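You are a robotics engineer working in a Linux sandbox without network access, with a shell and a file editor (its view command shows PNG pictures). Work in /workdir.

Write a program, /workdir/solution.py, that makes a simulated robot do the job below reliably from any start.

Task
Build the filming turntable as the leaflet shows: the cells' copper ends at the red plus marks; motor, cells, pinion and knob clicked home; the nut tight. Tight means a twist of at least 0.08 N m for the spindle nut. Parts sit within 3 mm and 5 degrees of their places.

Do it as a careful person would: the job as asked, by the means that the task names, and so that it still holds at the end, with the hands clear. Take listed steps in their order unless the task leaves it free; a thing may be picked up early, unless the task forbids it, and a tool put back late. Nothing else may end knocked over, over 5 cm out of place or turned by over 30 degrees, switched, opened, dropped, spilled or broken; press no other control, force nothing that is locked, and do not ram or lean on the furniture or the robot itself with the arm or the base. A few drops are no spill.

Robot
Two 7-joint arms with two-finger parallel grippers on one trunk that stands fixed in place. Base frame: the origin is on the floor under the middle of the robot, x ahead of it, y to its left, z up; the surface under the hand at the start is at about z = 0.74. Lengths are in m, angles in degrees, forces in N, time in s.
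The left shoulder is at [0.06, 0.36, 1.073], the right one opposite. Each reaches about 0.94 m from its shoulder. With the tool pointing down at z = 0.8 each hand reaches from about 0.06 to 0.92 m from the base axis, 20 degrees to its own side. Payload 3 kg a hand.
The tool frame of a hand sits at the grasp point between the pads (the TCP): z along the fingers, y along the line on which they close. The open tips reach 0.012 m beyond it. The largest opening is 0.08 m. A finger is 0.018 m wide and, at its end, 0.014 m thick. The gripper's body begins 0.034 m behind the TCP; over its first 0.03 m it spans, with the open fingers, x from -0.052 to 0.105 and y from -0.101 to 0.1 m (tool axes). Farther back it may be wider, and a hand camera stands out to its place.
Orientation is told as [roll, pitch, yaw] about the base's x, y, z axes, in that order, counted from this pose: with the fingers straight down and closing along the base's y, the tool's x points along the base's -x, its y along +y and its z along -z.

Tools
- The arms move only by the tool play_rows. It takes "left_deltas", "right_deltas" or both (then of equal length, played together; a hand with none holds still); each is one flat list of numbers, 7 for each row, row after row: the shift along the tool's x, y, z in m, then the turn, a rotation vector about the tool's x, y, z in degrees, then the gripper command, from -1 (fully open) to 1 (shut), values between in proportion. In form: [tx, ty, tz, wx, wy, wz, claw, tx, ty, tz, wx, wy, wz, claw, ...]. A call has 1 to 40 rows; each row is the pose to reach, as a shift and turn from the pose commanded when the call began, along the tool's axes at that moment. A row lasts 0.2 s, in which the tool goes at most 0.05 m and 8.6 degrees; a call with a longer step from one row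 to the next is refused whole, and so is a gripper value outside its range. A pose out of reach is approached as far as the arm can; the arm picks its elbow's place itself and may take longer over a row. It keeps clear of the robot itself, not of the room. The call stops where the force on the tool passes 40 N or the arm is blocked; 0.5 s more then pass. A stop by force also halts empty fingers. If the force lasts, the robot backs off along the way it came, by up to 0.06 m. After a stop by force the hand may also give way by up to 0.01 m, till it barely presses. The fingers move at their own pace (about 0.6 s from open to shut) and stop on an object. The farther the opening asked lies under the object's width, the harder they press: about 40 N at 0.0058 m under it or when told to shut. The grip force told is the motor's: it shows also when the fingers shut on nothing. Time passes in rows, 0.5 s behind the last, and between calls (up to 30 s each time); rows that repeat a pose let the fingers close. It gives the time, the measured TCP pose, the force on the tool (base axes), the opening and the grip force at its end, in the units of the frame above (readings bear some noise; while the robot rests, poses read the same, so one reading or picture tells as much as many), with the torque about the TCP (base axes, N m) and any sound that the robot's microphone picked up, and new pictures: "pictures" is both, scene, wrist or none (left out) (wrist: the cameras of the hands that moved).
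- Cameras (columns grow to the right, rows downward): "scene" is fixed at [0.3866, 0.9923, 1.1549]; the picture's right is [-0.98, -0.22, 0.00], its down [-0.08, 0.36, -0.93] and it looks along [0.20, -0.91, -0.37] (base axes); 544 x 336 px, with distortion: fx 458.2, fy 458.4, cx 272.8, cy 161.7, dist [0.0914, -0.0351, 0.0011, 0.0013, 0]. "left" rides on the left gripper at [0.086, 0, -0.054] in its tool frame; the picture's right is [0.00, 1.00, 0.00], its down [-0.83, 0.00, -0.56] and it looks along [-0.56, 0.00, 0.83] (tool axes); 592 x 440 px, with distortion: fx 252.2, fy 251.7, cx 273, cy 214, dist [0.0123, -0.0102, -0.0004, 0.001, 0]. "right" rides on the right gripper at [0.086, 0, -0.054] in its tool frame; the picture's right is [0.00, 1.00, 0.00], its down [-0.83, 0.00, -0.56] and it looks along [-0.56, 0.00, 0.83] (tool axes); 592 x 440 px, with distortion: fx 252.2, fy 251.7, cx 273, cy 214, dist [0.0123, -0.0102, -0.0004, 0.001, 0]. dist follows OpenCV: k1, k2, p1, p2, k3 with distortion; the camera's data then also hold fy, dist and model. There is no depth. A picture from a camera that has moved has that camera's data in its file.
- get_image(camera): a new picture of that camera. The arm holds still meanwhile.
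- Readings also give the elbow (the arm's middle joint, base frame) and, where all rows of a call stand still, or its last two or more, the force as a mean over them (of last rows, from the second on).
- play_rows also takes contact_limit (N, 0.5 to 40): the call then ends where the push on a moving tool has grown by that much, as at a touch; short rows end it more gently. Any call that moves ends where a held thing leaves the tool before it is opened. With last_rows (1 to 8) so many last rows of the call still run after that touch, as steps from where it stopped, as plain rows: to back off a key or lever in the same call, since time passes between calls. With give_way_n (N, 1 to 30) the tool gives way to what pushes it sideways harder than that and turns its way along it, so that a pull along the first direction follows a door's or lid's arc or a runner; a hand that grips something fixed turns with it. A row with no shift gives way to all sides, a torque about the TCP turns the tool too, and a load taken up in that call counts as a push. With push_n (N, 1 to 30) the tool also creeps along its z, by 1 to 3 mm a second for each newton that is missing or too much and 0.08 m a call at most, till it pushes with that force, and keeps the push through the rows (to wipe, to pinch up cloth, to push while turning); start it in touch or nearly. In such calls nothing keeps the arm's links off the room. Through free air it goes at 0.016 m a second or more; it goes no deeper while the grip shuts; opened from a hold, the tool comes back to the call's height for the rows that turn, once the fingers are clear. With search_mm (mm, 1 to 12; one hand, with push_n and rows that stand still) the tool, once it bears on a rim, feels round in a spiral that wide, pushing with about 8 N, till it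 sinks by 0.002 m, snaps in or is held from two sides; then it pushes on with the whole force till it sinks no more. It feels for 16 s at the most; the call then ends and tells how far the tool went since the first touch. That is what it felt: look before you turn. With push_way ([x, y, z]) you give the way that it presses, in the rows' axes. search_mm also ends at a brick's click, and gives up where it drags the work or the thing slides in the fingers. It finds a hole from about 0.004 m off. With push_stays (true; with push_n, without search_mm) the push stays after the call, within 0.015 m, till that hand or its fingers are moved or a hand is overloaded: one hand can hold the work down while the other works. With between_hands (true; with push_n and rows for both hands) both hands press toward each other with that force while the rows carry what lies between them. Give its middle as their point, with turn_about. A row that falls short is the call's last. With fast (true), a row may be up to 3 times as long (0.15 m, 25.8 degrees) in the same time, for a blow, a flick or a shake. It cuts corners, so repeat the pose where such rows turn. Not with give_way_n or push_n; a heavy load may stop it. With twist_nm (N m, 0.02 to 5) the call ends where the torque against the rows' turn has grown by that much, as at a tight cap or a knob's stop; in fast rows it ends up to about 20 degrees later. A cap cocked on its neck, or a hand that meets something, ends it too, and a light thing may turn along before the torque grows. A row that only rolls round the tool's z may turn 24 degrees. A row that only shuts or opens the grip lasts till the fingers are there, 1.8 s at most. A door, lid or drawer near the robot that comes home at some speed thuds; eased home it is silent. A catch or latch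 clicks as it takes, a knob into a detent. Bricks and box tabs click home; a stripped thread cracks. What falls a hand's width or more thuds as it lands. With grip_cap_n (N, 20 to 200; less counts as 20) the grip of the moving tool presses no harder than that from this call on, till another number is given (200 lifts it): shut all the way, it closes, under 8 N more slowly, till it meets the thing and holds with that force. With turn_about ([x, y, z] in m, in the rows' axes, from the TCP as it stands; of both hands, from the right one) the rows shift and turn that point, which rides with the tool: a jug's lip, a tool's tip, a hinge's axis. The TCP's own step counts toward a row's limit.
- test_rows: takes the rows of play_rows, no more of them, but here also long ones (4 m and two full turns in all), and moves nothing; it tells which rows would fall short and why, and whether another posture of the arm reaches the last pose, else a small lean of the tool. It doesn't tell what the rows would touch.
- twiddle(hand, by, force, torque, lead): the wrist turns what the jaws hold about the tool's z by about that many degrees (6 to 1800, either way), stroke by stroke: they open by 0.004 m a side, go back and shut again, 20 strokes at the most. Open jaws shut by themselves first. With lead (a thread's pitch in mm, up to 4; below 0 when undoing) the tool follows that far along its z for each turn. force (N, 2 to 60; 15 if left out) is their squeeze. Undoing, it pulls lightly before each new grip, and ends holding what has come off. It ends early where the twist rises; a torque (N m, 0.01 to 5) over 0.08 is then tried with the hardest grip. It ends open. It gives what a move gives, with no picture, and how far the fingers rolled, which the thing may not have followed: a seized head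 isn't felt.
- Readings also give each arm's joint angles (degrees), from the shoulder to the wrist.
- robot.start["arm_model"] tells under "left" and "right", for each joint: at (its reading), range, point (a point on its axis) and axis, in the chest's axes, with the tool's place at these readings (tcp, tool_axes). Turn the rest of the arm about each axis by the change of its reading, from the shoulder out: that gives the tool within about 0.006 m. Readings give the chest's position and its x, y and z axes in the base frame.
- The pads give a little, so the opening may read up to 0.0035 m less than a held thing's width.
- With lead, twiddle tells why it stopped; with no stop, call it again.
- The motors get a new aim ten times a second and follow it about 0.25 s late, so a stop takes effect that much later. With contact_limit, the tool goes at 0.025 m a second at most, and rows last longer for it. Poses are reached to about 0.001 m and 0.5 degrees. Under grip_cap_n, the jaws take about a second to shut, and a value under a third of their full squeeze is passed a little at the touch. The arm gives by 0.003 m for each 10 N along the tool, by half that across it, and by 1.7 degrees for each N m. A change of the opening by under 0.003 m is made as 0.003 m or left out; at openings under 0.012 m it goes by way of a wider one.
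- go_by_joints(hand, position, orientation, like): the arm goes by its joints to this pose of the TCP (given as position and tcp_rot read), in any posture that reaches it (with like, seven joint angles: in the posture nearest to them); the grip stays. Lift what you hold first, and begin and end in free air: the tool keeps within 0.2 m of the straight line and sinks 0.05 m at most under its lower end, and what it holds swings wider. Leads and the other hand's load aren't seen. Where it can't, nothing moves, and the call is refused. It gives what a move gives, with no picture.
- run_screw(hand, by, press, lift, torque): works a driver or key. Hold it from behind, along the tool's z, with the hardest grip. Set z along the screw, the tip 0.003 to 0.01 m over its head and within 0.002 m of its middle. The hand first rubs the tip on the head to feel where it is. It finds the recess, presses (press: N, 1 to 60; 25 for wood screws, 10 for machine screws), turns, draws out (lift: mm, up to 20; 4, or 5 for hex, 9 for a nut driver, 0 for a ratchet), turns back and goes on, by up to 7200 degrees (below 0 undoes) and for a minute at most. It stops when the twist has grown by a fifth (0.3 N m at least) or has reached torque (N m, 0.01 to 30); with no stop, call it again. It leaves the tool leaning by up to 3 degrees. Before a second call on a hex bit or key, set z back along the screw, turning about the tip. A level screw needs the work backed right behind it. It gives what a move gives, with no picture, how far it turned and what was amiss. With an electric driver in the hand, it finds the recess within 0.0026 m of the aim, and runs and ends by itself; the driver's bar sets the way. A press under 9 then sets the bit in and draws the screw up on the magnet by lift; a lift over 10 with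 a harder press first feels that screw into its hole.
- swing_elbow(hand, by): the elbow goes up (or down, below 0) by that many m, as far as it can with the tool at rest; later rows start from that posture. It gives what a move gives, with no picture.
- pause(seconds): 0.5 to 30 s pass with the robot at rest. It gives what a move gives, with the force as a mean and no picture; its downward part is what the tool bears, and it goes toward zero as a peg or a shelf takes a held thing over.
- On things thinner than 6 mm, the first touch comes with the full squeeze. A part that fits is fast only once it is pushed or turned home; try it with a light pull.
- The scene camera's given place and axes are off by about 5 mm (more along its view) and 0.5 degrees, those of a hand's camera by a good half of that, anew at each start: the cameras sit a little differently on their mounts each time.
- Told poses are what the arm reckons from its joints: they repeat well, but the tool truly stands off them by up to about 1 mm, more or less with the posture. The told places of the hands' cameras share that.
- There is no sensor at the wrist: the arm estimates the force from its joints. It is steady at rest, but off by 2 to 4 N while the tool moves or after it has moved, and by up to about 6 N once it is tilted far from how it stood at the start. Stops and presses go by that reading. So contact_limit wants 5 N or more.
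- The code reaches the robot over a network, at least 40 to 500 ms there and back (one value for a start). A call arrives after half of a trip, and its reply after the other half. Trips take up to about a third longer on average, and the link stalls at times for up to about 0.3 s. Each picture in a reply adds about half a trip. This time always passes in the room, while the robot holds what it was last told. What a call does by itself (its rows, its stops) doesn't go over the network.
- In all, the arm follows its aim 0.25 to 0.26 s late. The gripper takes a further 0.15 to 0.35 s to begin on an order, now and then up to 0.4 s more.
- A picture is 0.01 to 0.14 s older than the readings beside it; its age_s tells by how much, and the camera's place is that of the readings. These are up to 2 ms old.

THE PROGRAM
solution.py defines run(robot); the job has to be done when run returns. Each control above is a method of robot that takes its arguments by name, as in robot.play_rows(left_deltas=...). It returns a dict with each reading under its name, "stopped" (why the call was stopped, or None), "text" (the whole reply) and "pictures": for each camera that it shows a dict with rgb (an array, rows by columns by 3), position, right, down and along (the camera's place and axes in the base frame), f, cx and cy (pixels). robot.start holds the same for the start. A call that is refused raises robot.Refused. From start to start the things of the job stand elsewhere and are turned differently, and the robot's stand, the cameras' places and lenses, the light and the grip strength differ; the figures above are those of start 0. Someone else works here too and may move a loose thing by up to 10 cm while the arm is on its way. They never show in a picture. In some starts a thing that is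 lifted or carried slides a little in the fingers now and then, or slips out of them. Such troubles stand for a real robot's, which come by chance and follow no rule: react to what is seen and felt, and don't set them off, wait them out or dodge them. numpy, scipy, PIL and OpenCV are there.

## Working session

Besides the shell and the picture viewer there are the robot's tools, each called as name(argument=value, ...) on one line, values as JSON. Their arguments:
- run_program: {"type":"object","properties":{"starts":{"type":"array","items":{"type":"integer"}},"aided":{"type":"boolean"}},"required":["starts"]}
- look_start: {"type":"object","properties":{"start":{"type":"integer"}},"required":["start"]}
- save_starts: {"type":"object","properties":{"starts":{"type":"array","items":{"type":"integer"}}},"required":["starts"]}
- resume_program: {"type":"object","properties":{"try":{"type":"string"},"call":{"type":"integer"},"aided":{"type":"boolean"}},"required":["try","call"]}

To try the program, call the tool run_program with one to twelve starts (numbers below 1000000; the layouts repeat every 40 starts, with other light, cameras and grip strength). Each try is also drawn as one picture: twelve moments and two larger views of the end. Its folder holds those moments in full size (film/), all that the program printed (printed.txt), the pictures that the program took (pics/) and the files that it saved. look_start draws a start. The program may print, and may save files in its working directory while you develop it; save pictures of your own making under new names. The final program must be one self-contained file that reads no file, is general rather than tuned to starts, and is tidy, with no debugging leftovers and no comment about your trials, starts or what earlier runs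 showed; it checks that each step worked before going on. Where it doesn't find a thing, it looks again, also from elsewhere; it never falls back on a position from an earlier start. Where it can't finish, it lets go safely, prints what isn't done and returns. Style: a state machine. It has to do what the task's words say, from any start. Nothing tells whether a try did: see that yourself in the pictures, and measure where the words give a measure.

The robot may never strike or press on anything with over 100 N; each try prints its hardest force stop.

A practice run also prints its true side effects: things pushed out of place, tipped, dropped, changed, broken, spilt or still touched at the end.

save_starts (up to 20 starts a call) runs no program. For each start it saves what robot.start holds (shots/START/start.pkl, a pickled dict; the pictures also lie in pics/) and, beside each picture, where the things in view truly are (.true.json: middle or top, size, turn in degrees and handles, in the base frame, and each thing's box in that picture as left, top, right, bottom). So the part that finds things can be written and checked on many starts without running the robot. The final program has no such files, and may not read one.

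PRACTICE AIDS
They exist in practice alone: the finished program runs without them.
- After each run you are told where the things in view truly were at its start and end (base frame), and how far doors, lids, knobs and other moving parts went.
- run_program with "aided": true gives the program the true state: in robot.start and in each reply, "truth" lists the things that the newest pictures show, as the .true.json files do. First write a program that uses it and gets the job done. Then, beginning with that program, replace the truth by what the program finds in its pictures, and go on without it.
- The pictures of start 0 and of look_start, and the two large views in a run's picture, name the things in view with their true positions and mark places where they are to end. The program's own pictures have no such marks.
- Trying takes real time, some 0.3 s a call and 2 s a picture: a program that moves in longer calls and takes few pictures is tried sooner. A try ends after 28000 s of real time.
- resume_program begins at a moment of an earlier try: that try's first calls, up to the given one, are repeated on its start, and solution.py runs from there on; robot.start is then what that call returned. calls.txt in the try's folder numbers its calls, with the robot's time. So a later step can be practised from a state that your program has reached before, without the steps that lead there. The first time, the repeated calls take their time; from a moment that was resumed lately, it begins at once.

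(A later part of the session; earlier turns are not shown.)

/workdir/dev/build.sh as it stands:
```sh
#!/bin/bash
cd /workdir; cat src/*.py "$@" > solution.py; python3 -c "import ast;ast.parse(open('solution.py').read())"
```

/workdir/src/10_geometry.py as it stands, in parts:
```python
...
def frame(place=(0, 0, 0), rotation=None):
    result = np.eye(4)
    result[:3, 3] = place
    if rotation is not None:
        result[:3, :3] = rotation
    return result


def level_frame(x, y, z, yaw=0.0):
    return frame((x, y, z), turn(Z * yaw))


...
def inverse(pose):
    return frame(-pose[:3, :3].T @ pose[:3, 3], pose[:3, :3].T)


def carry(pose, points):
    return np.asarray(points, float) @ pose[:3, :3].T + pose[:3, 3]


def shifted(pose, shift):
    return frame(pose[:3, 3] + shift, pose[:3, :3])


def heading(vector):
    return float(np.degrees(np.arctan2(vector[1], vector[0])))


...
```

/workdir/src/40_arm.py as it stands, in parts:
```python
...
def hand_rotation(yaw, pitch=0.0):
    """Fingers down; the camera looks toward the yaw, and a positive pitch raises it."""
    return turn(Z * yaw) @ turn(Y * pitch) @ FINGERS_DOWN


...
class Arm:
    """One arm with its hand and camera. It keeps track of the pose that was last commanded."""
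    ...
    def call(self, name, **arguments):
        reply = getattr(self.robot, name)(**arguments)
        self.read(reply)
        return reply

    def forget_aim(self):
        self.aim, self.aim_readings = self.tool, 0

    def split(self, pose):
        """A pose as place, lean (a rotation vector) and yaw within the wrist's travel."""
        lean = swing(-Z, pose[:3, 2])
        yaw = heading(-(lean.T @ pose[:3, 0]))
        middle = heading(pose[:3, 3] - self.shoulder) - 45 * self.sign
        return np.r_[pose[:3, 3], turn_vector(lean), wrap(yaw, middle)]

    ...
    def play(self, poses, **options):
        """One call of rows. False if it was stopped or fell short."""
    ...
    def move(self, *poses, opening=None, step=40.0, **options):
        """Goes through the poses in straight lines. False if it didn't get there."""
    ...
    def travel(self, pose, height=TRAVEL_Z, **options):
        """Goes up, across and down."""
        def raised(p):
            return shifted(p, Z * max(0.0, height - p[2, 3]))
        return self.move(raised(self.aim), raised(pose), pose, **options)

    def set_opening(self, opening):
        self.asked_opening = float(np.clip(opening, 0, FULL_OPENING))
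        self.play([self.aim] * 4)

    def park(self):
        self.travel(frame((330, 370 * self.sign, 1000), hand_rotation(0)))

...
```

```bash
cd /workdir; cat > dev/exp.py <<'E'

import pickle
np.set_printoptions(precision=1,suppress=True,linewidth=200)
class Lab:
    def __init__(s,robot,H):
        s.robot=robot; s.L=Arm(robot,'left'); s.R=Arm(robot,'right'); s.H=np.array([*H,748.0]); s.n=0
    def truth(s,arm=None,name=None,near=None):
        r=s.robot.get_image(camera=arm.side if arm else 'scene')
        s.T=r['truth']
        if arm:
            s.n+=1; pickle.dump(dict(picture=r['pictures'][arm.side],tool=arm.tool,opening=arm.opening,truth=r['truth'],side=arm.side),open(f'v{s.n:02d}.pkl','wb'))
        if name:
            c=[t for t in s.T if name in t['name']]
            if not c: return None
            if near is not None: c.sort(key=lambda t:np.linalg.norm(np.array(t['centre'])*1000-near))
            return np.array(c[0]['centre'])*1000,c[0]
    def tell(s,arm,name,near=None):
        r=s.truth(arm,name,near)
        print('   truth',name,None if r is None else (r[0]-s.H,'tilt',r[1]['tilt'],'yaw',r[1]['yaw']),[ (np.array(t['centre'])*1000-s.H+[18,0,0],t['yaw'],t['tilt']) for t in s.T if 'housing' in t['name']])
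    def say(s,arm,lab):
        extra=[l for l in arm.text.split('\n') if not l.startswith(('left_','right_','chest','time_s','pictures','truth','stops so far'))]
        print(lab,arm.tool[:3,3]-s.H,'F',arm.force,'w %.1f'%arm.opening,arm.stopped or '',*extra)
    def pick(s,arm,name,guess,yaw,dz,width,opening=None,pitch=0,cap=200):
        c=np.array(guess,float)
        for i in range(4):
            R=hand_rotation(yaw,pitch)
            arm.travel(frame(c+Z*(dz+40),R),opening=opening or width+16)
            r=s.truth(arm,name,c) or s.truth(None,name,c)
            moved=np.linalg.norm(r[0]-c); c=r[0]
            if moved<3: break
        arm.move(frame(c+Z*(dz+15),R)); arm.move(frame(c+Z*dz,R),step=4,contact_limit=8)
        arm.asked_opening=0; arm.play([arm.aim]*2,grip_cap_n=cap); arm.play([arm.aim]*4)
        s.say(arm,'grip '+name)
        arm.move(shifted(arm.aim,Z*40),step=10)
        r=s.truth(arm,name,c+Z*40)
        off=inverse(arm.tool)@np.r_[r[0],1]
        print('   in hand',off[:3],r[1]['tilt'],'w',arm.opening)
        return off[:3]
E
cat > tmp/e.py <<'E'
def run(robot):
    b=Lab(robot,(625,-5)); a=b.R; H=b.H
    b.L.park()
    off=b.pick(a,'motor',(504,-207,761),70,7,27.4)
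    R=hand_rotation(70)
    for dx,dy in ((3,0),(2,0),(0,2),(1,0),(0,0)):
        seat=H+[dx,-52+dy,19+7]
        a.travel(frame(seat+Z*12,R),height=H[2]+90 if dx==3 else 0)
        a.move(frame(seat-Z*2,R),step=1,contact_limit=6); b.say(a,f'down {dx} {dy}')
        z=a.tool[2,3]-seat[2]
        b.tell(a,'motor')
        if z<4: break
        a.move(shifted(a.aim,Z*8))
    for n in (6,10,15,20,25):
        a.play([a.aim]*6,push_n=n); b.say(a,f'push {n}')
        if 'click' in a.text: print(a.text); break
    b.tell(a,'motor')
    a.move(shifted(a.aim,Z*3),step=1,contact_limit=6); b.say(a,'pull')
    b.tell(a,'motor')
    a.set_opening(33); b.say(a,'open')
    a.move(shifted(a.aim,Z*60),step=10); b.tell(a,'motor')
E
dev/build.sh dev/exp.py tmp/e.py
```

```text
(no output)
```

run_program(starts=[8], aided=true)

```text
start 8: the program ran to its end; ended at 58 s after 39 calls; force stops 0; side effects: none; picture: runs/012_start8/film.png
truly, at the start (base frame, m): small gear middle [0.554, -0.246, 0.754], turned -139.0 degrees; large gear middle [0.694, -0.305, 0.755], turned -90.0 degrees; orange roller middle [0.771, 0.116, 0.756], turned 32.0 degrees; orange roller middle [0.732, 0.149, 0.756], turned -45.0 degrees; orange roller middle [0.803, 0.01, 0.756], turned -170.0 degrees; black platter middle [0.67, 0.346, 0.763], turned 170.0 degrees; display plinth middle [0.777, -0.223, 0.764], turned -58.0 degrees; gear motor middle [0.504, -0.207, 0.761], turned -5.0 degrees; green cell middle [0.473, 0.172, 0.752], turned 164.0 degrees; green cell middle [0.595, 0.16, 0.759], turned -90.0 degrees; brass pinion middle [0.62, -0.155, 0.759], turned -90.0 degrees; speed knob middle [0.459, -0.327, 0.748], turned 30.0 degrees; spindle nut middle [0.62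, -0.379, 0.754], turned -117.0 degrees; turntable housing middle [0.607, -0.005, 0.78], turned -90.0 degrees; blue kit board middle [0.655, -0.005, 0.753], turned -90.0 degrees
truly, at the end (base frame, m): small gear middle [0.554, -0.246, 0.754], turned -139.0 degrees; large gear middle [0.694, -0.305, 0.755], turned -90.0 degrees; orange roller middle [0.771, 0.116, 0.756], turned 32.0 degrees; orange roller middle [0.732, 0.149, 0.756], turned -45.0 degrees; orange roller middle [0.803, 0.01, 0.756], turned -170.0 degrees; black platter middle [0.67, 0.346, 0.763], turned 170.0 degrees; display plinth middle [0.777, -0.223, 0.764], turned -58.0 degrees; gear motor middle [0.625, -0.057, 0.767], turned -3.0 degrees; green cell middle [0.473, 0.171, 0.752], turned 164.0 degrees; green cell middle [0.596, 0.16, 0.759], turned -90.0 degrees; brass pinion middle [0.62, -0.155, 0.759], turned -90.0 degrees; spindle nut middle [0.62, -0.379, 0.754], turned -117.0 degrees; turntable housing middle [0.607, -0.005, 0.78], turned -90.0 degrees; blue kit board middle [0.655, -0.005, 0.753], turned -90.0 degrees; turntable leaflet middle [0.925, -0.005, 0.873], turned -90.0 degrees
ght hand): the force on the tool changed by as much as was asked; the commanded pose now lies on the row's line, as far along as the tool got
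   truth motor (array([  1., -50.,  25.]), 'tilt', 0, 'yaw', -4.0) [(array([ 0.,  0., 32.]), -90.0, 0)]
down 1 0 [  0.3 -52.   30.2] F [0.1 1.3 0.5] w 26.4 stopped in row 12 (right hand): the force on the tool changed by as much as was asked; the commanded pose now lies on the row's line, as far along as the tool got right joints allow a turn about the tool's z of: [190.0, -200.0] stopped in row 12 (right hand): the force on the tool changed by as much as was asked; the commanded pose now lies on the row's line, as far along as the tool got
   truth motor (array([  0., -52.,  23.]), 'tilt', 1, 'yaw', -4.0) [(array([ 0.,  0., 32.]), -90.0, 0)]
down 0 0 [  0.3 -52.   29.9] F [-0.4 -0.6  0.7] w 26.4 stopped in row 10 (right hand): the force on the tool changed by as much as was asked; the commanded pose now lies on the row's line, as far along as the tool got right joints allow a turn about the tool's z of: [190.0, -200.0] stopped in row 10 (right hand): the force on the tool changed by as much as was asked; the commanded pose now lies on the row's line, as far along as the tool got
   truth motor (array([  0., -52.,  23.]), 'tilt', 1, 'yaw', -4.0) [(array([ 0.,  0., 32.]), -90.0, 0)]
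push 6 [  0.5 -52.1  27.4] F [-2.3 -0.   3.6] w 26.4  right joints allow a turn about the tool's z of: [190.0, -200.0]
push 10 [  0.6 -52.1  27.3] F [-4.6 -1.   9.1] w 26.4  right joints allow a turn about the tool's z of: [190.0, -200.0]
push 15 [  0.8 -52.   27.1] F [-7.2 -2.4 14.6] w 26.4  right joints allow a turn about the tool's z of: [190.0, -200.0]
push 20 [  0.3 -51.8  24.6] F [-8.  -3.6 18. ] w 26.4  right joints allow a turn about the tool's z of: [190.0, -200.0] heard: snap
push 25 [  0.4 -51.8  24.6] F [-8.9 -6.  23.8] w 26.4  right joints allow a turn about the tool's z of: [190.0, -200.0]
   truth motor (array([  0., -52.,  19.]), 'tilt', 0, 'yaw', -3.0) [(array([ 0.,  0., 32.]), -90.0, 0)]
pull [  0.4 -51.7  24.6] F [-6.3 -4.3 17.4] w 26.4  right joints allow a turn about the tool's z of: [190.0, -200.0]
   truth motor (array([  0., -52.,  19.]), 'tilt', 0, 'yaw', -3.0) [(array([ 0.,  0., 32.]), -90.0, 0)]
open [  0.4 -51.8  24.6] F [ 0.6 -0.2  1.5] w 33.4  right joints allow a turn about the tool's z of: [190.0, -200.0]
   truth motor (array([  0., -52.,  19.]), 'tilt', 0, 'yaw', -3.0) [(array([ 0.,  0., 32.]), -90.0, 0)]
```

```bash
cd /workdir; cat > dev/pr.sh <<'E'
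#!/bin/bash
# print the newest run's output without the boilerplate
d=${1:-$(ls -d /workdir/runs/* | tail -1)}
sed -E "s/stopped in row ([0-9]+) \((left|right) hand\): the force on the tool changed by as much as was asked; the commanded pose now lies on the row's line, as far along as the tool got/TOUCH\1/g; s/(left|right) joints allow a turn about the tool's z of: \[[^]]*\]//g; s/array//g" $d/printed.txt
E
chmod +x dev/pr.sh; dev/pr.sh
```

```text
grip motor [-121.1 -202.3   20.1] F [0.1 1.  0. ] w 26.4  
   in hand [-0.3 -0.4  7.1] 0 w 26.4
down 3 0 [  3.3 -52.2  31.6] F [-1.4 -0.4 -0.2] w 26.4 TOUCH11  TOUCH11
   truth motor (([  4., -52.,  25.]), 'tilt', 0, 'yaw', -4.0) [(([ 0.,  0., 32.]), -90.0, 0)]
down 2 0 [  1.5 -51.9  31.4] F [-3.   0.2  0.8] w 26.4 TOUCH10  TOUCH10
   truth motor (([  2., -52.,  25.]), 'tilt', 0, 'yaw', -4.0) [(([ 0.,  0., 32.]), -90.0, 0)]
down 0 2 [  0.3 -50.1  31.8] F [-1.4  1.3 -0.7] w 26.4 TOUCH11  TOUCH11
   truth motor (([  1., -50.,  25.]), 'tilt', 0, 'yaw', -4.0) [(([ 0.,  0., 32.]), -90.0, 0)]
down 1 0 [  0.3 -52.   30.2] F [0.1 1.3 0.5] w 26.4 TOUCH12  TOUCH12
   truth motor (([  0., -52.,  23.]), 'tilt', 1, 'yaw', -4.0) [(([ 0.,  0., 32.]), -90.0, 0)]
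down 0 0 [  0.3 -52.   29.9] F [-0.4 -0.6  0.7] w 26.4 TOUCH10  TOUCH10
   truth motor (([  0., -52.,  23.]), 'tilt', 1, 'yaw', -4.0) [(([ 0.,  0., 32.]), -90.0, 0)]
push 6 [  0.5 -52.1  27.4] F [-2.3 -0.   3.6] w 26.4  
push 10 [  0.6 -52.1  27.3] F [-4.6 -1.   9.1] w 26.4  
push 15 [  0.8 -52.   27.1] F [-7.2 -2.4 14.6] w 26.4  
push 20 [  0.3 -51.8  24.6] F [-8.  -3.6 18. ] w 26.4   heard: snap
push 25 [  0.4 -51.8  24.6] F [-8.9 -6.  23.8] w 26.4  
   truth motor (([  0., -52.,  19.]), 'tilt', 0, 'yaw', -3.0) [(([ 0.,  0., 32.]), -90.0, 0)]
pull [  0.4 -51.7  24.6] F [-6.3 -4.3 17.4] w 26.4  
   truth motor (([  0., -52.,  19.]), 'tilt', 0, 'yaw', -3.0) [(([ 0.,  0., 32.]), -90.0, 0)]
open [  0.4 -51.8  24.6] F [ 0.6 -0.2  1.5] w 33.4  
   truth motor (([  0., -52.,  19.]), 'tilt', 0, 'yaw', -3.0) [(([ 0.,  0., 32.]), -90.0, 0)]
```

```bash
cd /workdir
cat >> dev/exp.py <<'E'
    def press(s,a,name,forces,near=None,**kw):
        for n in forces:
            a.play([a.aim]*6,push_n=n,**kw); s.say(a,f'push {n}')
            if 'heard' in a.text: break
        s.tell(a,name,near)
    def leave(s,a,opening,name,near=None):
        a.set_opening(opening); s.say(a,'open')
        a.move(shifted(a.aim,Z*50),step=10); s.say(a,'up'); s.tell(a,name,near)
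E
cat > tmp/e.py <<'E'
def run(robot):
    b=Lab(robot,(625,-5)); H=b.H
    b.R.park(); a=b.L
    # cell in the cradle, copper toward -y
    off=b.pick(a,'cell',(595,164,759),-90,5,14,pitch=-10)
    R=hand_rotation(-90,-10)
    for dx,dy in ((2,0),(0,3),(0,1.5),(0,0)):
        cell=H+[-45+dx,18+dy,17]
        seat=cell-R@off
        a.travel(frame(seat+Z*16,R),height=H[2]+90 if dx==2 else 0)
        a.move(frame(seat-Z*2,R),step=1,contact_limit=6); b.say(a,f'down {dx} {dy} z {a.tool[2,3]-seat[2]:.1f}')
        b.tell(a,'cell',cell)
        if dx or dy: a.move(shifted(a.aim,Z*8))
    b.press(a,'cell',(6,10,15,20,25),cell,push_way=[float(v) for v in R.T@-Z])
    b.leave(a,22,'cell',cell)
    a=b.R; b.L.park()
    off=b.pick(a,'pinion',(620,-155,759),70,8,17)
    R=hand_rotation(70)
    for dx,dy in ((2,0),(0,1.2),(0,0)):
        part=H+[dx,-52+dy,28.5]
        seat=part-R@off
        a.travel(frame(seat+Z*14,R),height=H[2]+90 if dx==2 else 0)
        a.move(frame(seat-Z*2,R),step=1,contact_limit=6); b.say(a,f'down {dx} {dy} z {a.tool[2,3]-seat[2]:.1f}')
        b.tell(a,'pinion')
        if a.tool[2,3]-seat[2]<5: break
        if dx or dy: a.move(shifted(a.aim,Z*4))
    b.press(a,'pinion',(6,10,15,20,25))
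    b.leave(a,25,'pinion')
E
dev/build.sh dev/exp.py tmp/e.py; tail -2 runs/012_start8/calls.txt
```

```text
38 57.6 s play_rows
39 57.7 s get_image
```

resume_program(try="012_start8", call=39, aided=true)

```text
start 8: the program ran to its end; ended at 151 s after 59 calls; force stops 0; side effects: none; picture: runs/013_start8/film.png
truly, at the start (base frame, m): small gear middle [0.554, -0.246, 0.754], turned -139.0 degrees; large gear middle [0.694, -0.305, 0.755], turned -90.0 degrees; orange roller middle [0.771, 0.116, 0.756], turned 32.0 degrees; orange roller middle [0.732, 0.149, 0.756], turned -45.0 degrees; orange roller middle [0.803, 0.01, 0.756], turned -170.0 degrees; black platter middle [0.67, 0.346, 0.763], turned 170.0 degrees; display plinth middle [0.777, -0.223, 0.764], turned -58.0 degrees; gear motor middle [0.504, -0.207, 0.761], turned -5.0 degrees; green cell middle [0.473, 0.172, 0.752], turned 164.0 degrees; green cell middle [0.595, 0.16, 0.759], turned -90.0 degrees; brass pinion middle [0.62, -0.155, 0.759], turned -90.0 degrees; speed knob middle [0.459, -0.327, 0.748], turned 30.0 degrees; spindle nut middle [0.62, -0.379, 0.754], turned -117.0 degrees; turntable housing middle [0.607, -0.005, 0.78], turned -90.0 degrees; blue kit board middle [0.655, -0.005, 0.753], turned -90.0 degrees
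truly, at the end (base frame, m): small gear middle [0.554, -0.246, 0.754], turned -139.0 degrees; large gear middle [0.694, -0.305, 0.755], turned -90.0 degrees; orange roller middle [0.771, 0.116, 0.756], turned 32.0 degrees; orange roller middle [0.732, 0.149, 0.756], turned -45.0 degrees; orange roller middle [0.803, 0.01, 0.756], turned -170.0 degrees; black platter middle [0.67, 0.346, 0.763], turned 170.0 degrees; display plinth middle [0.777, -0.223, 0.764], turned -58.0 degrees; gear motor middle [0.626, -0.057, 0.767], turned -3.0 degrees; green cell middle [0.473, 0.171, 0.752], turned 164.0 degrees; green cell middle [0.581, 0.013, 0.765], turned -90.0 degrees; brass pinion middle [0.626, -0.057, 0.777], turned -90.0 degrees; spindle nut middle [0.62, -0.379, 0.754], turned -117.0 degrees; turntable housing middle [0.607, -0.005, 0.78], turned -90.0 degrees; blue kit board middle [0.655, -0.005, 0.753], turned -90.0 degrees; turntable leaflet middle [0.925, -0.005, 0.873], turned -90.0 degrees
ool changed by as much as was asked; the commanded pose now lies on the row's line, as far along as the tool got right joints allow a turn about the tool's z of: [190.0, -200.0] stopped in row 11 (right hand): the force on the tool changed by as much as was asked; the commanded pose now lies on the row's line, as far along as the tool got
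   truth pinion (array([  2., -51.,  36.]), 'tilt', 0, 'yaw', -90.0) [(array([ 0.,  0., 32.]), -90.0, 0)]
down 0 1.2 z 6.1 [  0.3 -51.3  42.8] F [-0.5  0.5 -1.8] w 16.2 stopped in row 12 (right hand): the force on the tool changed by as much as was asked; the commanded pose now lies on the row's line, as far along as the tool got right joints allow a turn about the tool's z of: [190.0, -200.0] stopped in row 12 (right hand): the force on the tool changed by as much as was asked; the commanded pose now lies on the row's line, as far along as the tool got
   truth pinion (array([  0., -51.,  35.]), 'tilt', 0, 'yaw', -90.0) [(array([ 0.,  0., 32.]), -90.0, 0)]
down 0 0 z 0.9 [  0.7 -51.5  37.6] F [-0.6  0.2  0.1] w 16.2 stopped in row 17 (right hand): the force on the tool changed by as much as was asked; the commanded pose now lies on the row's line, as far along as the tool got right joints allow a turn about the tool's z of: [190.0, -200.0] stopped in row 17 (right hand): the force on the tool changed by as much as was asked; the commanded pose now lies on the row's line, as far along as the tool got
   truth pinion (array([  1., -52.,  30.]), 'tilt', 0, 'yaw', -90.0) [(array([ 0.,  0., 32.]), -90.0, 0)]
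push 6 [  0.8 -51.4  37.5] F [-3.  -1.1  5.6] w 16.2  right joints allow a turn about the tool's z of: [190.0, -200.0]
push 10 [  0.8 -51.4  37.4] F [-4.8 -2.1  9.4] w 16.2  right joints allow a turn about the tool's z of: [190.0, -200.0]
push 15 [  0.9 -51.4  37.3] F [-6.9 -3.2 14.2] w 16.2  right joints allow a turn about the tool's z of: [190.0, -200.0]
push 20 [  0.5 -51.5  36.1] F [-9.3 -4.2 19.1] w 16.2  right joints allow a turn about the tool's z of: [190.0, -200.0] heard: snap
   truth pinion (array([  1., -52.,  29.]), 'tilt', 0, 'yaw', -90.0) [(array([ 0.,  0., 32.]), -90.0, 0)]
open [  0.5 -51.6  36.1] F [-2.1  0.7  1.6] w 25.2  right joints allow a turn about the tool's z of: [190.0, -200.0]
up [  0.4 -51.2  77. ] F [-0.6  2.4 -0.8] w 25.2  right joints allow a turn about the tool's z of: [190.0, -200.0]
   truth pinion (array([  1., -52.,  29.]), 'tilt', 0, 'yaw', -90.0) [(array([ 0.,  0., 32.]), -90.0, 0)]
```

```bash
cd /workdir; dev/pr.sh
```

```text
grip cell [-29.1 165.   15.9] F [-1.4 -1.   0.3] w 13.0  
   in hand [ 1.3 -0.1  4.9] 5 w 13.0
down 2 0 z 4.0 [-43.5  17.8  26. ] F [-0.7 -1.6 -1.8] w 13.0 TOUCH16  TOUCH16
   truth cell (([-44.,  18.,  21.]), 'tilt', 4, 'yaw', -90.0) [(([ 1.,  0., 32.]), -90.0, 0)]
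down 0 3 z 12.5 [-44.4  19.8  34.5] F [ 0.5 -1.4 -0.9] w 13.0 TOUCH5  TOUCH5
   truth cell (([-44.,  20.,  29.]), 'tilt', 4, 'yaw', -90.0) [(([ 1.,  0., 32.]), -90.0, 0)]
down 0 1.5 z 4.5 [-44.7  18.2  26.5] F [ 0.3 -2.4  1.8] w 13.0 TOUCH16  TOUCH16
   truth cell (([-45.,  18.,  22.]), 'tilt', 5, 'yaw', -90.0) [(([ 1.,  0., 32.]), -90.0, 0)]
down 0 0 z 3.1 [-44.4  18.2  25.1] F [ 0.  -1.3 -2.8] w 13.0 TOUCH17  TOUCH17
   truth cell (([-45.,  18.,  20.]), 'tilt', 5, 'yaw', -90.0) [(([ 0.,  0., 32.]), -90.0, 0)]
push 6 [-44.3  17.9  22.1] F [-2.7  0.3  4.2] w 13.0   heard: snap
   truth cell (([-44.,  18.,  17.]), 'tilt', 5, 'yaw', -90.0) [(([ 0.,  0., 32.]), -90.0, 0)]
open [-44.4  18.   22.1] F [-0.2 -1.4 -1.4] w 22.0  
up [-44.9  17.6  69.1] F [-0.3 -2.7 -0.4] w 22.0  
   truth cell (([-44.,  18.,  17.]), 'tilt', 5, 'yaw', -90.0) [(([ 0.,  0., 32.]), -90.0, 0)]
grip pinion [  -5.4 -149.6   19.3] F [ 0.  -0.7 -0.2] w 16.2  
   in hand [0.1 0.1 8.2] 0 w 16.2
down 2 0 z 7.4 [  1.9 -51.3  44.1] F [-1.5 -1.4  0.2] w 16.2 TOUCH11  TOUCH11
   truth pinion (([  2., -51.,  36.]), 'tilt', 0, 'yaw', -90.0) [(([ 0.,  0., 32.]), -90.0, 0)]
down 0 1.2 z 6.1 [  0.3 -51.3  42.8] F [-0.5  0.5 -1.8] w 16.2 TOUCH12  TOUCH12
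   truth pinion (([  0., -51.,  35.]), 'tilt', 0, 'yaw', -90.0) [(([ 0.,  0., 32.]), -90.0, 0)]
down 0 0 z 0.9 [  0.7 -51.5  37.6] F [-0.6  0.2  0.1] w 16.2 TOUCH17  TOUCH17
   truth pinion (([  1., -52.,  30.]), 'tilt', 0, 'yaw', -90.0) [(([ 0.,  0., 32.]), -90.0, 0)]
push 6 [  0.8 -51.4  37.5] F [-3.  -1.1  5.6] w 16.2  
push 10 [  0.8 -51.4  37.4] F [-4.8 -2.1  9.4] w 16.2  
push 15 [  0.9 -51.4  37.3] F [-6.9 -3.2 14.2] w 16.2  
push 20 [  0.5 -51.5  36.1] F [-9.3 -4.2 19.1] w 16.2   heard: snap
   truth pinion (([  1., -52.,  29.]), 'tilt', 0, 'yaw', -90.0) [(([ 0.,  0., 32.]), -90.0, 0)]
open [  0.5 -51.6  36.1] F [-2.1  0.7  1.6] w 25.2  
up [  0.4 -51.2  77. ] F [-0.6  2.4 -0.8] w 25.2  
   truth pinion (([  1., -52.,  29.]), 'tilt', 0, 'yaw', -90.0) [(([ 0.,  0., 32.]), -90.0, 0)]
```

```bash
cd /workdir
sed -i "s/extra=\[l for l in arm.text.split('\\\\n') if not l.startswith((/extra=[l[:34] if l.startswith('stopped in row') and 'changed by as much' in l else l for l in arm.text.split('\\\\n') if not l.startswith(('left joints','right joints',/; s/arm.stopped or '',\*extra/*extra/" dev/exp.py; grep -n "extra" dev/exp.py
cat >> dev/exp.py <<'E'
    def search(s,a,name,part,off,R,above,n,mm=3,near=None):
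        seat=part-R@off
        a.travel(frame(seat+Z*(above+4),R),height=s.H[2]+110)
        a.move(frame(seat-Z*1,R),step=1,contact_limit=6); s.say(a,f'down z {a.tool[2,3]-seat[2]:.1f}')
        t=a.robot.pause(seconds=0.5)['time_s']
        r=a.call('play_rows',**{a.side+'_deltas':[0,0,0,0,0,0,1]*4},push_n=n,search_mm=mm,push_way=[float(v) for v in R.T@-Z]); a.forget_aim()
        s.say(a,f'search z {a.tool[2,3]-seat[2]:.1f} t {r["time_s"]-t:.1f}')
        s.tell(a,name,near)
E
cat > tmp/e.py <<'E'
def run(robot):
    b=Lab(robot,(625,-5)); H=b.H
    b.R.park(); a=b.L
    off=b.pick(a,'cell',(473,172,752),164,5,14,pitch=2)
    R=hand_rotation(-90,-10)
    b.search(a,'cell',H+[45+1,18+2,17],off,R,16,10,near=H+[45,18,17])
    b.leave(a,22,'cell',H+[45,18,17])
    a=b.R; b.L.park()
    off=b.pick(a,'small gear',(554,-246,754),30,13,12)
    b.search(a,'small gear',H+[18.8+1.5,-39.1+1,30],off,hand_rotation(30),16,10)
    b.leave(a,22,'small gear')
    off=b.pick(a,'large gear',(694,-305,755),30,12.5,24)
    b.search(a,'large gear',H+[-1.5,1.5,31],off,hand_rotation(30),42,10)
    b.leave(a,34,'large gear')
E
dev/build.sh dev/exp.py tmp/e.py; tail -1 runs/013_start8/calls.txt
```

```text
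21:        extra=[l[:34] if l.startswith('stopped in row') and 'changed by as much' in l else l for l in arm.text.split('\n') if not l.startswith(('left joints','right joints','left_','right_','chest','time_s','pictures','truth','stops so far'))]
22:        print(lab,arm.tool[:3,3]-s.H,'F',arm.force,'w %.1f'%arm.opening,*extra)
98 150.9 s get_image
```

resume_program(try="013_start8", call=98, aided=true)

```text
start 8: the program ran to its end; ended at 249 s after 51 calls; force stops 0; side effects: none; picture: runs/014_start8/film.png
truly, at the start (base frame, m): small gear middle [0.554, -0.246, 0.754], turned -139.0 degrees; large gear middle [0.694, -0.305, 0.755], turned -90.0 degrees; orange roller middle [0.771, 0.116, 0.756], turned 32.0 degrees; orange roller middle [0.732, 0.149, 0.756], turned -45.0 degrees; orange roller middle [0.803, 0.01, 0.756], turned -170.0 degrees; black platter middle [0.67, 0.346, 0.763], turned 170.0 degrees; display plinth middle [0.777, -0.223, 0.764], turned -58.0 degrees; gear motor middle [0.504, -0.207, 0.761], turned -5.0 degrees; green cell middle [0.473, 0.172, 0.752], turned 164.0 degrees; green cell middle [0.595, 0.16, 0.759], turned -90.0 degrees; brass pinion middle [0.62, -0.155, 0.759], turned -90.0 degrees; speed knob middle [0.459, -0.327, 0.748], turned 30.0 degrees; spindle nut middle [0.62, -0.379, 0.754], turned -117.0 degrees; turntable housing middle [0.607, -0.005, 0.78], turned -90.0 degrees; blue kit board middle [0.655, -0.005, 0.753], turned -90.0 degrees
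truly, at the end (base frame, m): small gear middle [0.64, -0.047, 0.778], turned -137.0 degrees; large gear middle [0.622, -0.006, 0.779], turned -89.0 degrees; orange roller middle [0.771, 0.116, 0.756], turned 32.0 degrees; orange roller middle [0.732, 0.149, 0.756], turned -45.0 degrees; orange roller middle [0.803, 0.01, 0.756], turned -170.0 degrees; black platter middle [0.67, 0.347, 0.763], turned 170.0 degrees; display plinth middle [0.777, -0.223, 0.764], turned -58.0 degrees; gear motor middle [0.62, -0.058, 0.767], turned -6.0 degrees; green cell middle [0.668, 0.01, 0.765], turned -93.0 degrees; green cell middle [0.578, 0.013, 0.765], turned -92.0 degrees; brass pinion middle [0.62, -0.058, 0.777], turned -92.0 degrees; speed knob middle [0.459, -0.327, 0.748], turned 30.0 degrees; spindle nut middle [0.62, -0.379, 0.754], turned -117.0 degrees; turntable housing middle [0.604, -0.006, 0.78], turned -92.0 degrees; blue kit board middle [0.655, -0.005, 0.753], turned -90.0 degrees; turntable leaflet middle [0.925, -0.005, 0.873], turned -90.0 degrees
grip cell [-151.8  176.2    8.9] F [ 0.2 -0.6 -1.4] w 13.0
   in hand [-0.3  0.2  5.6] 17 w 13.0
down z 3.6 [45.8 20.5 26.1] F [ 0.3 -3.3  0.8] w 13.0 stopped in row 20 (left hand): the
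search z 0.1 t 2.4 [45.4 20.4 22.6] F [-1.5 -2.3  6.5] w 13.0 the left tool went since the first touch: [-0.0002, 0.0, -0.003] heard: snap stopped in row 4 (left hand): it sank and bears again, or is held from two sides; the commanded pose is now the measured one
   truth cell (array([45., 19., 17.]), 'tilt', 12, 'yaw', -90.0) [(array([ 0.,  1., 32.]), -90.0, 0)]
open [45.4 20.4 22.6] F [ 0.3 -2.6  0.1] w 22.0
up [45.6 20.7 71.7] F [-0.4 -2.9 -1.6] w 22.0
   truth cell (array([45., 19., 17.]), 'tilt', 12, 'yaw', -90.0) [(array([ 0.,  1., 32.]), -90.0, 0)]
grip small gear [ -70.4 -241.1   19.2] F [-3.1  1.2 -0.8] w 11.6
   in hand [ 0.1  0.3 13. ] 0 w 11.6
down z 0.4 [ 20.3 -38.2  43.4] F [-1.9 -0.9  1.5] w 11.6
search z 0.3 t 6.5 [ 15.6 -42.   43.3] F [-0.8 -0.6  7.3] w 11.4 the right tool went since the first touch: [-0.0048, -0.0039, -0.0001] stopped in row 4 (right hand): it sank and bears again, or is held from two sides; the commanded pose is now the measured one
   truth small gear (array([ 15., -42.,  30.]), 'tilt', 0, 'yaw', -137.0) [(array([-2., -1., 32.]), -92.0, 0)]
open [ 15.8 -42.2  43.3] F [-0.6  1.  -1.4] w 22.4
up [ 16.1 -42.8  93.4] F [-1.3  1.   0.8] w 22.4
   truth small gear (array([ 16., -42.,  30.]), 'tilt', 0, 'yaw', -137.0) [(array([-2., -1., 32.]), -92.0, 0)]
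grip large gear [  68.5 -299.6   19.9] F [-0.8  0.8  2.6] w 21.8
   in hand [-0.1 -0.6 12.9] 0 w 21.8
down z 41.3 [-1.3  2.3 85.2] F [-2.8  0.2 -0.6] w 21.8 stopped in row 10 (right hand): th
search z 0.2 t 5.7 [-2.9 -1.  44.1] F [-0.9 -0.2  5.1] w 21.6 the right tool went since the first touch: [-0.0016, -0.0031, -0.041] stopped in row 4 (right hand): it sank and bears again, or is held from two sides; the commanded pose is now the measured one
   truth large gear (array([-3., -1., 31.]), 'tilt', 0, 'yaw', -89.0) [(array([-3., -1., 32.]), -92.0, 0)]
open [-2.9 -1.  44.1] F [-0.7 -0.2  0.7] w 33.6
up [-2.8 -1.6 94.3] F [-0.3  2.2 -0.5] w 33.6
   truth large gear (array([-3., -1., 31.]), 'tilt', 0, 'yaw', -89.0) [(array([-3., -1., 32.]), -92.0, 0)]
```

```bash
cd /workdir; dev/pr.sh; tail -1 $(ls -d runs/* | tail -1)/calls.txt
```

```text
grip cell [-151.8  176.2    8.9] F [ 0.2 -0.6 -1.4] w 13.0
   in hand [-0.3  0.2  5.6] 17 w 13.0
down z 3.6 [45.8 20.5 26.1] F [ 0.3 -3.3  0.8] w 13.0 stopped in row 20 (left hand): the
search z 0.1 t 2.4 [45.4 20.4 22.6] F [-1.5 -2.3  6.5] w 13.0 the left tool went since the first touch: [-0.0002, 0.0, -0.003] heard: snap stopped in row 4 (left hand): it sank and bears again, or is held from two sides; the commanded pose is now the measured one
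   truth cell (([45., 19., 17.]), 'tilt', 12, 'yaw', -90.0) [(([ 0.,  1., 32.]), -90.0, 0)]
open [45.4 20.4 22.6] F [ 0.3 -2.6  0.1] w 22.0
up [45.6 20.7 71.7] F [-0.4 -2.9 -1.6] w 22.0
   truth cell (([45., 19., 17.]), 'tilt', 12, 'yaw', -90.0) [(([ 0.,  1., 32.]), -90.0, 0)]
grip small gear [ -70.4 -241.1   19.2] F [-3.1  1.2 -0.8] w 11.6
   in hand [ 0.1  0.3 13. ] 0 w 11.6
down z 0.4 [ 20.3 -38.2  43.4] F [-1.9 -0.9  1.5] w 11.6
search z 0.3 t 6.5 [ 15.6 -42.   43.3] F [-0.8 -0.6  7.3] w 11.4 the right tool went since the first touch: [-0.0048, -0.0039, -0.0001] stopped in row 4 (right hand): it sank and bears again, or is held from two sides; the commanded pose is now the measured one
   truth small gear (([ 15., -42.,  30.]), 'tilt', 0, 'yaw', -137.0) [(([-2., -1., 32.]), -92.0, 0)]
open [ 15.8 -42.2  43.3] F [-0.6  1.  -1.4] w 22.4
up [ 16.1 -42.8  93.4] F [-1.3  1.   0.8] w 22.4
   truth small gear (([ 16., -42.,  30.]), 'tilt', 0, 'yaw', -137.0) [(([-2., -1., 32.]), -92.0, 0)]
grip large gear [  68.5 -299.6   19.9] F [-0.8  0.8  2.6] w 21.8
   in hand [-0.1 -0.6 12.9] 0 w 21.8
down z 41.3 [-1.3  2.3 85.2] F [-2.8  0.2 -0.6] w 21.8 stopped in row 10 (right hand): th
search z 0.2 t 5.7 [-2.9 -1.  44.1] F [-0.9 -0.2  5.1] w 21.6 the right tool went since the first touch: [-0.0016, -0.0031, -0.041] stopped in row 4 (right hand): it sank and bears again, or is held from two sides; the commanded pose is now the measured one
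   truth large gear (([-3., -1., 31.]), 'tilt', 0, 'yaw', -89.0) [(([-3., -1., 32.]), -92.0, 0)]
open [-2.9 -1.  44.1] F [-0.7 -0.2  0.7] w 33.6
up [-2.8 -1.6 94.3] F [-0.3  2.2 -0.5] w 33.6
   truth large gear (([-3., -1., 31.]), 'tilt', 0, 'yaw', -89.0) [(([-3., -1., 32.]), -92.0, 0)]
149 248.4 s get_image
```

```bash
cd /workdir
cat >> dev/exp.py <<'E'
    def housing(s,arm=None):
        c,t=s.truth(arm,'housing'); yaw=t['yaw']+90
        s.P=level_frame(c[0],c[1],748,yaw)@frame(X*18); s.yaw=yaw; s.H=s.P[:3,3]; return s.P
    def lower(s,a,name,part,off,R,above,near=None,height=110):
        seat=part-R@off
        a.travel(frame(seat+Z*(above+4),R),height=s.H[2]+height)
        a.move(frame(seat-Z*2,R),step=1,contact_limit=6); s.say(a,f'down z {a.tool[2,3]-seat[2]:.1f}')
        s.tell(a,name,near)
        return a.tool[2,3]-seat[2]
E
cat > tmp/e.py <<'E'
def run(robot):
    b=Lab(robot,(622,-6.6)); b.P=level_frame(622,-6.6,748,-2); H=b.H
    a=b.R
    off=b.pick(a,'knob',(459,-327,748),0,7,22)
    b.L.park()
    z=b.lower(a,'knob',carry(b.P,(-108,1,30)),off,hand_rotation(0),10)
    b.press(a,'knob',(6,10,15,20,25))
    b.leave(a,32,'knob')
    b.R.park(); a=b.L
    for guess,yaw,pitch,fork,dx,dy in (((771,116,756),32,0,(0,70,-90),1.5,0),((732,149,756),-45,0,(-60.6,-35,30),0,1.2),((803,10,756),10,-14,(60.6,-35,-30),0,0)):
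        off=b.pick(a,'roller',guess,yaw,7,16,pitch=pitch)
        part=carry(b.P,(fork[0]+dx,fork[1]+dy,30))
        z=b.lower(a,'roller',part,off,hand_rotation(fork[2]-2,pitch),10,part)
        b.leave(a,22,'roller',part)
    off=b.pick(a,'platter',(670,346,763),0,13,34)
    b.housing()
    z=b.lower(a,'platter',b.H+[0,0,46],off,hand_rotation(0),30,height=130)
    if z>10: b.search(a,'platter',b.H+[0,0,46],off,hand_rotation(0),30,8)
    b.leave(a,50,'platter')
    b.L.park(); a=b.R
    off=b.pick(a,'nut',(620,-379,754),-60,8,26)
    b.housing()
    z=b.lower(a,'nut',b.H+[0,0,61],off,hand_rotation(-60),14,height=130)
E
dev/build.sh dev/exp.py tmp/e.py
```

```text
(no output)
```

resume_program(try="014_start8", call=149, aided=true)

```text
start 8: the program ran to its end; ended at 409 s after 96 calls; force stops 0; side effects: tt nut is still touched; picture: runs/015_start8/film.png
truly, at the start (base frame, m): small gear middle [0.554, -0.246, 0.754], turned -139.0 degrees; large gear middle [0.694, -0.305, 0.755], turned -90.0 degrees; orange roller middle [0.771, 0.116, 0.756], turned 32.0 degrees; orange roller middle [0.732, 0.149, 0.756], turned -45.0 degrees; orange roller middle [0.803, 0.01, 0.756], turned -170.0 degrees; black platter middle [0.67, 0.346, 0.763], turned 170.0 degrees; display plinth middle [0.777, -0.223, 0.764], turned -58.0 degrees; gear motor middle [0.504, -0.207, 0.761], turned -5.0 degrees; green cell middle [0.473, 0.172, 0.752], turned 164.0 degrees; green cell middle [0.595, 0.16, 0.759], turned -90.0 degrees; brass pinion middle [0.62, -0.155, 0.759], turned -90.0 degrees; speed knob middle [0.459, -0.327, 0.748], turned 30.0 degrees; spindle nut middle [0.62, -0.379, 0.754], turned -117.0 degrees; turntable housing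 middle [0.607, -0.005, 0.78], turned -90.0 degrees; blue kit board middle [0.655, -0.005, 0.753], turned -90.0 degrees
truly, at the end (base frame, m): orange roller middle [0.732, 0.149, 0.756], turned -45.0 degrees; black platter middle [0.623, -0.006, 0.794], turned 166.0 degrees; display plinth middle [0.777, -0.223, 0.764], turned -58.0 degrees; speed knob middle [0.515, -0.002, 0.778], turned 29.0 degrees; spindle nut middle [0.623, -0.007, 0.816], turned -119.0 degrees; turntable housing middle [0.605, -0.006, 0.78], turned -92.0 degrees; blue kit board middle [0.655, -0.005, 0.753], turned -90.0 degrees; turntable leaflet middle [0.925, -0.005, 0.873], turned -90.0 degrees
, 41. ]), 'tilt', 1, 'yaw', -92.0) [(array([ 0. ,  1.6, 32. ]), -92.0, 0)]
open [ 4.3 70.2 47.2] F [-0.3 -2.5 -0.2] w 21.8
up [ 4.  69.9 96.9] F [-1.2 -1.6 -1.1] w 21.8
   truth roller (array([ 3. , 69.6, 30. ]), 'tilt', 0, 'yaw', -92.0) [(array([ 0. ,  1.6, 32. ]), -92.0, 0)]
grip roller [110.1 155.6  31.3] F [ 0.1 -1.  -0.3] w 0.0
   in hand [ 0.1 -0.  63.2] 0 w 0.0
down z -2.0 [-60.9 -31.7  91.2] F [ 0.4 -1.3  0.8] w 0.0
   truth roller (array([ 3. , 69.6, 30. ]), 'tilt', 0, 'yaw', -92.0) [(array([ 0. ,  1.6, 32. ]), -92.0, 0)]
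open [-60.9 -31.7  91.2] F [ 0.4 -1.2  0.8] w 22.0
up [-61.  -31.2 141.8] F [-0.5 -3.  -0.7] w 22.0
   truth roller (array([ 3. , 69.6, 30. ]), 'tilt', 0, 'yaw', -92.0) [(array([ 0. ,  1.6, 32. ]), -92.0, 0)]
grip roller [181.   15.9  14.9] F [-0.2 -2.   1.1] w 14.8
   in hand [ 1.7 -0.5  6.6] 3 w 14.8
down z -0.1 [ 60.1 -37.2  36.7] F [-0.3 -1.3  0.1] w 14.8 stopped in row 17 (left hand): the
   truth roller (array([ 60. , -37.4,  30. ]), 'tilt', 3, 'yaw', 148.0) [(array([ 0. ,  1.6, 32. ]), -92.0, 0)]
open [ 60.2 -37.2  36.7] F [-0.4 -1.1 -0.1] w 21.8
up [ 59.4 -37.4  86.7] F [ 0.6 -2.1  0.3] w 21.8
   truth roller (array([ 60. , -37.4,  30. ]), 'tilt', 0, 'yaw', 148.0) [(array([ 0. ,  0.6, 32. ]), -92.0, 0)]
grip platter [ 48.6 353.8  28.5] F [-0.5 -1.9 -0.5] w 33.2
   in hand [ 0.2 -0.9 14.2] 7 w 33.2
down z 14.5 [ 1.   1.1 74.7] F [ 0.5 -3.3 -1. ] w 33.0 stopped in row 23 (left hand): the
   truth platter (array([ 0. ,  0.6, 60. ]), 'tilt', 6, 'yaw', 168.0) [(array([ 0. ,  0.6, 32. ]), -92.0, 0)]
down z 15.8 [ 0.5  1.1 76. ] F [-0.3 -2.3 -1.2] w 32.8 stopped in row 24 (left hand): the
search z -0.4 t 4.2 [ 0.8  0.  59.8] F [ 1.2 -1.8  2.5] w 32.4 the left tool went since the first touch: [0.0, -0.0009, -0.0129] stopped in row 4 (left hand): it sank and bears again, or is held from two sides; the commanded pose is now the measured one
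   truth platter (array([ 0. ,  0.6, 46. ]), 'tilt', 0, 'yaw', 166.0) [(array([ 0. ,  0.6, 32. ]), -92.0, 0)]
open [ 0.8  0.  59.8] F [-0.2 -1.5 -0.9] w 49.6
up [  1.1   0.2 109.2] F [-0.1 -1.4  0.3] w 49.6
   truth platter (array([ 0. ,  0.6, 46. ]), 'tilt', 0, 'yaw', 166.0) [(array([ 0. ,  0.6, 32. ]), -92.0, 0)]
grip nut [  -2.  -372.7   14.2] F [-1.   1.   0.9] w 25.0
   in hand [1.  0.5 8.2] 0 w 25.0
down z 7.2 [ 1.2 -1.  76.4] F [0.6 0.8 1.6] w 25.0 stopped in row 14 (right hand): th
   truth nut (array([ 1. , -0.4, 68. ]), 'tilt', 0, 'yaw', -119.0) [(array([ 1. ,  0.6, 32. ]), -92.0, 0)]
```

```bash
cd /workdir; dev/pr.sh; tail -1 $(ls -d runs/* | tail -1)/calls.txt
```

```text
grip knob [-163.  -319.8    7.1] F [-0.6  1.3  1. ] w 21.2
   in hand [0.1 0.4 7.4] 0 w 21.2
down z 6.8 [-107.5    4.4   44.2] F [-1.4  0.2  0.9] w 21.2 stopped in row 10 (right hand): th
   truth knob (([-107. ,    4.6,   37. ]), 'tilt', 0, 'yaw', 29.0) [(([ 0. ,  0.6, 32. ]), -92.0, 0)]
push 6 [-107.5    4.4   44. ] F [-2.9 -1.2  5.2] w 21.2
push 10 [-107.5    4.6   37.7] F [-3.8 -0.7  7.7] w 21.2
push 15 [-107.5    4.7   37.7] F [-6.  -1.6 14.5] w 21.2
push 20 [-107.7    4.5   36.9] F [-6.8 -4.3 19.1] w 21.2 heard: snap
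   truth knob (([-108. ,    4.6,   30. ]), 'tilt', 0, 'yaw', 29.0) [(([ 0. ,  1.6, 32. ]), -92.0, 0)]
open [-107.7    4.5   36.9] F [1.4 0.6 0.3] w 32.2
up [-107.     4.5   78. ] F [-0.5 -0.5  0.7] w 32.2
   truth knob (([-108. ,    4.6,   30. ]), 'tilt', 0, 'yaw', 29.0) [(([ 0. ,  1.6, 32. ]), -92.0, 0)]
grip roller [148.7 122.5  14.5] F [-1.  -1.6 -1.1] w 14.8
   in hand [-0.2  0.1  6.2] 1 w 14.8
down z 11.0 [ 4.4 70.2 47.2] F [-0.3 -2.6 -0.1] w 14.8 stopped in row 7 (left hand): the 
   truth roller (([ 4. , 69.6, 41. ]), 'tilt', 1, 'yaw', -92.0) [(([ 0. ,  1.6, 32. ]), -92.0, 0)]
open [ 4.3 70.2 47.2] F [-0.3 -2.5 -0.2] w 21.8
up [ 4.  69.9 96.9] F [-1.2 -1.6 -1.1] w 21.8
   truth roller (([ 3. , 69.6, 30. ]), 'tilt', 0, 'yaw', -92.0) [(([ 0. ,  1.6, 32. ]), -92.0, 0)]
grip roller [110.1 155.6  31.3] F [ 0.1 -1.  -0.3] w 0.0
   in hand [ 0.1 -0.  63.2] 0 w 0.0
down z -2.0 [-60.9 -31.7  91.2] F [ 0.4 -1.3  0.8] w 0.0
   truth roller (([ 3. , 69.6, 30. ]), 'tilt', 0, 'yaw', -92.0) [(([ 0. ,  1.6, 32. ]), -92.0, 0)]
open [-60.9 -31.7  91.2] F [ 0.4 -1.2  0.8] w 22.0
up [-61.  -31.2 141.8] F [-0.5 -3.  -0.7] w 22.0
   truth roller (([ 3. , 69.6, 30. ]), 'tilt', 0, 'yaw', -92.0) [(([ 0. ,  1.6, 32. ]), -92.0, 0)]
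grip roller [181.   15.9  14.9] F [-0.2 -2.   1.1] w 14.8
   in hand [ 1.7 -0.5  6.6] 3 w 14.8
down z -0.1 [ 60.1 -37.2  36.7] F [-0.3 -1.3  0.1] w 14.8 stopped in row 17 (left hand): the
   truth roller (([ 60. , -37.4,  30. ]), 'tilt', 3, 'yaw', 148.0) [(([ 0. ,  1.6, 32. ]), -92.0, 0)]
open [ 60.2 -37.2  36.7] F [-0.4 -1.1 -0.1] w 21.8
up [ 59.4 -37.4  86.7] F [ 0.6 -2.1  0.3] w 21.8
   truth roller (([ 60. , -37.4,  30. ]), 'tilt', 0, 'yaw', 148.0) [(([ 0. ,  0.6, 32. ]), -92.0, 0)]
grip platter [ 48.6 353.8  28.5] F [-0.5 -1.9 -0.5] w 33.2
   in hand [ 0.2 -0.9 14.2] 7 w 33.2
down z 14.5 [ 1.   1.1 74.7] F [ 0.5 -3.3 -1. ] w 33.0 stopped in row 23 (left hand): the
   truth platter (([ 0. ,  0.6, 60. ]), 'tilt', 6, 'yaw', 168.0) [(([ 0. ,  0.6, 32. ]), -92.0, 0)]
down z 15.8 [ 0.5  1.1 76. ] F [-0.3 -2.3 -1.2] w 32.8 stopped in row 24 (left hand): the
search z -0.4 t 4.2 [ 0.8  0.  59.8] F [ 1.2 -1.8  2.5] w 32.4 the left tool went since the first touch: [0.0, -0.0009, -0.0129] stopped in row 4 (left hand): it sank and bears again, or is held from two sides; the commanded pose is now the measured one
   truth platter (([ 0. ,  0.6, 46. ]), 'tilt', 0, 'yaw', 166.0) [(([ 0. ,  0.6, 32. ]), -92.0, 0)]
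open [ 0.8  0.  59.8] F [-0.2 -1.5 -0.9] w 49.6
up [  1.1   0.2 109.2] F [-0.1 -1.4  0.3] w 49.6
   truth platter (([ 0. ,  0.6, 46. ]), 'tilt', 0, 'yaw', 166.0) [(([ 0. ,  0.6, 32. ]), -92.0, 0)]
grip nut [  -2.  -372.7   14.2] F [-1.   1.   0.9] w 25.0
   in hand [1.  0.5 8.2] 0 w 25.0
down z 7.2 [ 1.2 -1.  76.4] F [0.6 0.8 1.6] w 25.0 stopped in row 14 (right hand): th
   truth nut (([ 1. , -0.4, 68. ]), 'tilt', 0, 'yaw', -119.0) [(([ 1. ,  0.6, 32. ]), -92.0, 0)]
245 408.7 s get_image
```

```bash
cd /workdir
cat > tmp/e.py <<'E'
def run(robot):
    b=Lab(robot,(623,-6.6)); H=b.H
    a=b.R; a.asked_opening=0
    a.play([a.aim]*5,push_n=4); b.say(a,'push')
    for by in (180,360,720,1080,720):
        r=a.call('twiddle',hand='right',by=by,force=15,torque=0.12,lead=1.25); b.say(a,f'twiddle {by} t={r["time_s"]}'); print(r['right_tcp_rot'],r['right_torque'],[k for k in r if k not in robot.start])
        b.tell(a,'nut')
        if by==180: print(r['text'])
E
dev/build.sh dev/exp.py tmp/e.py
```

```text
(no output)
```

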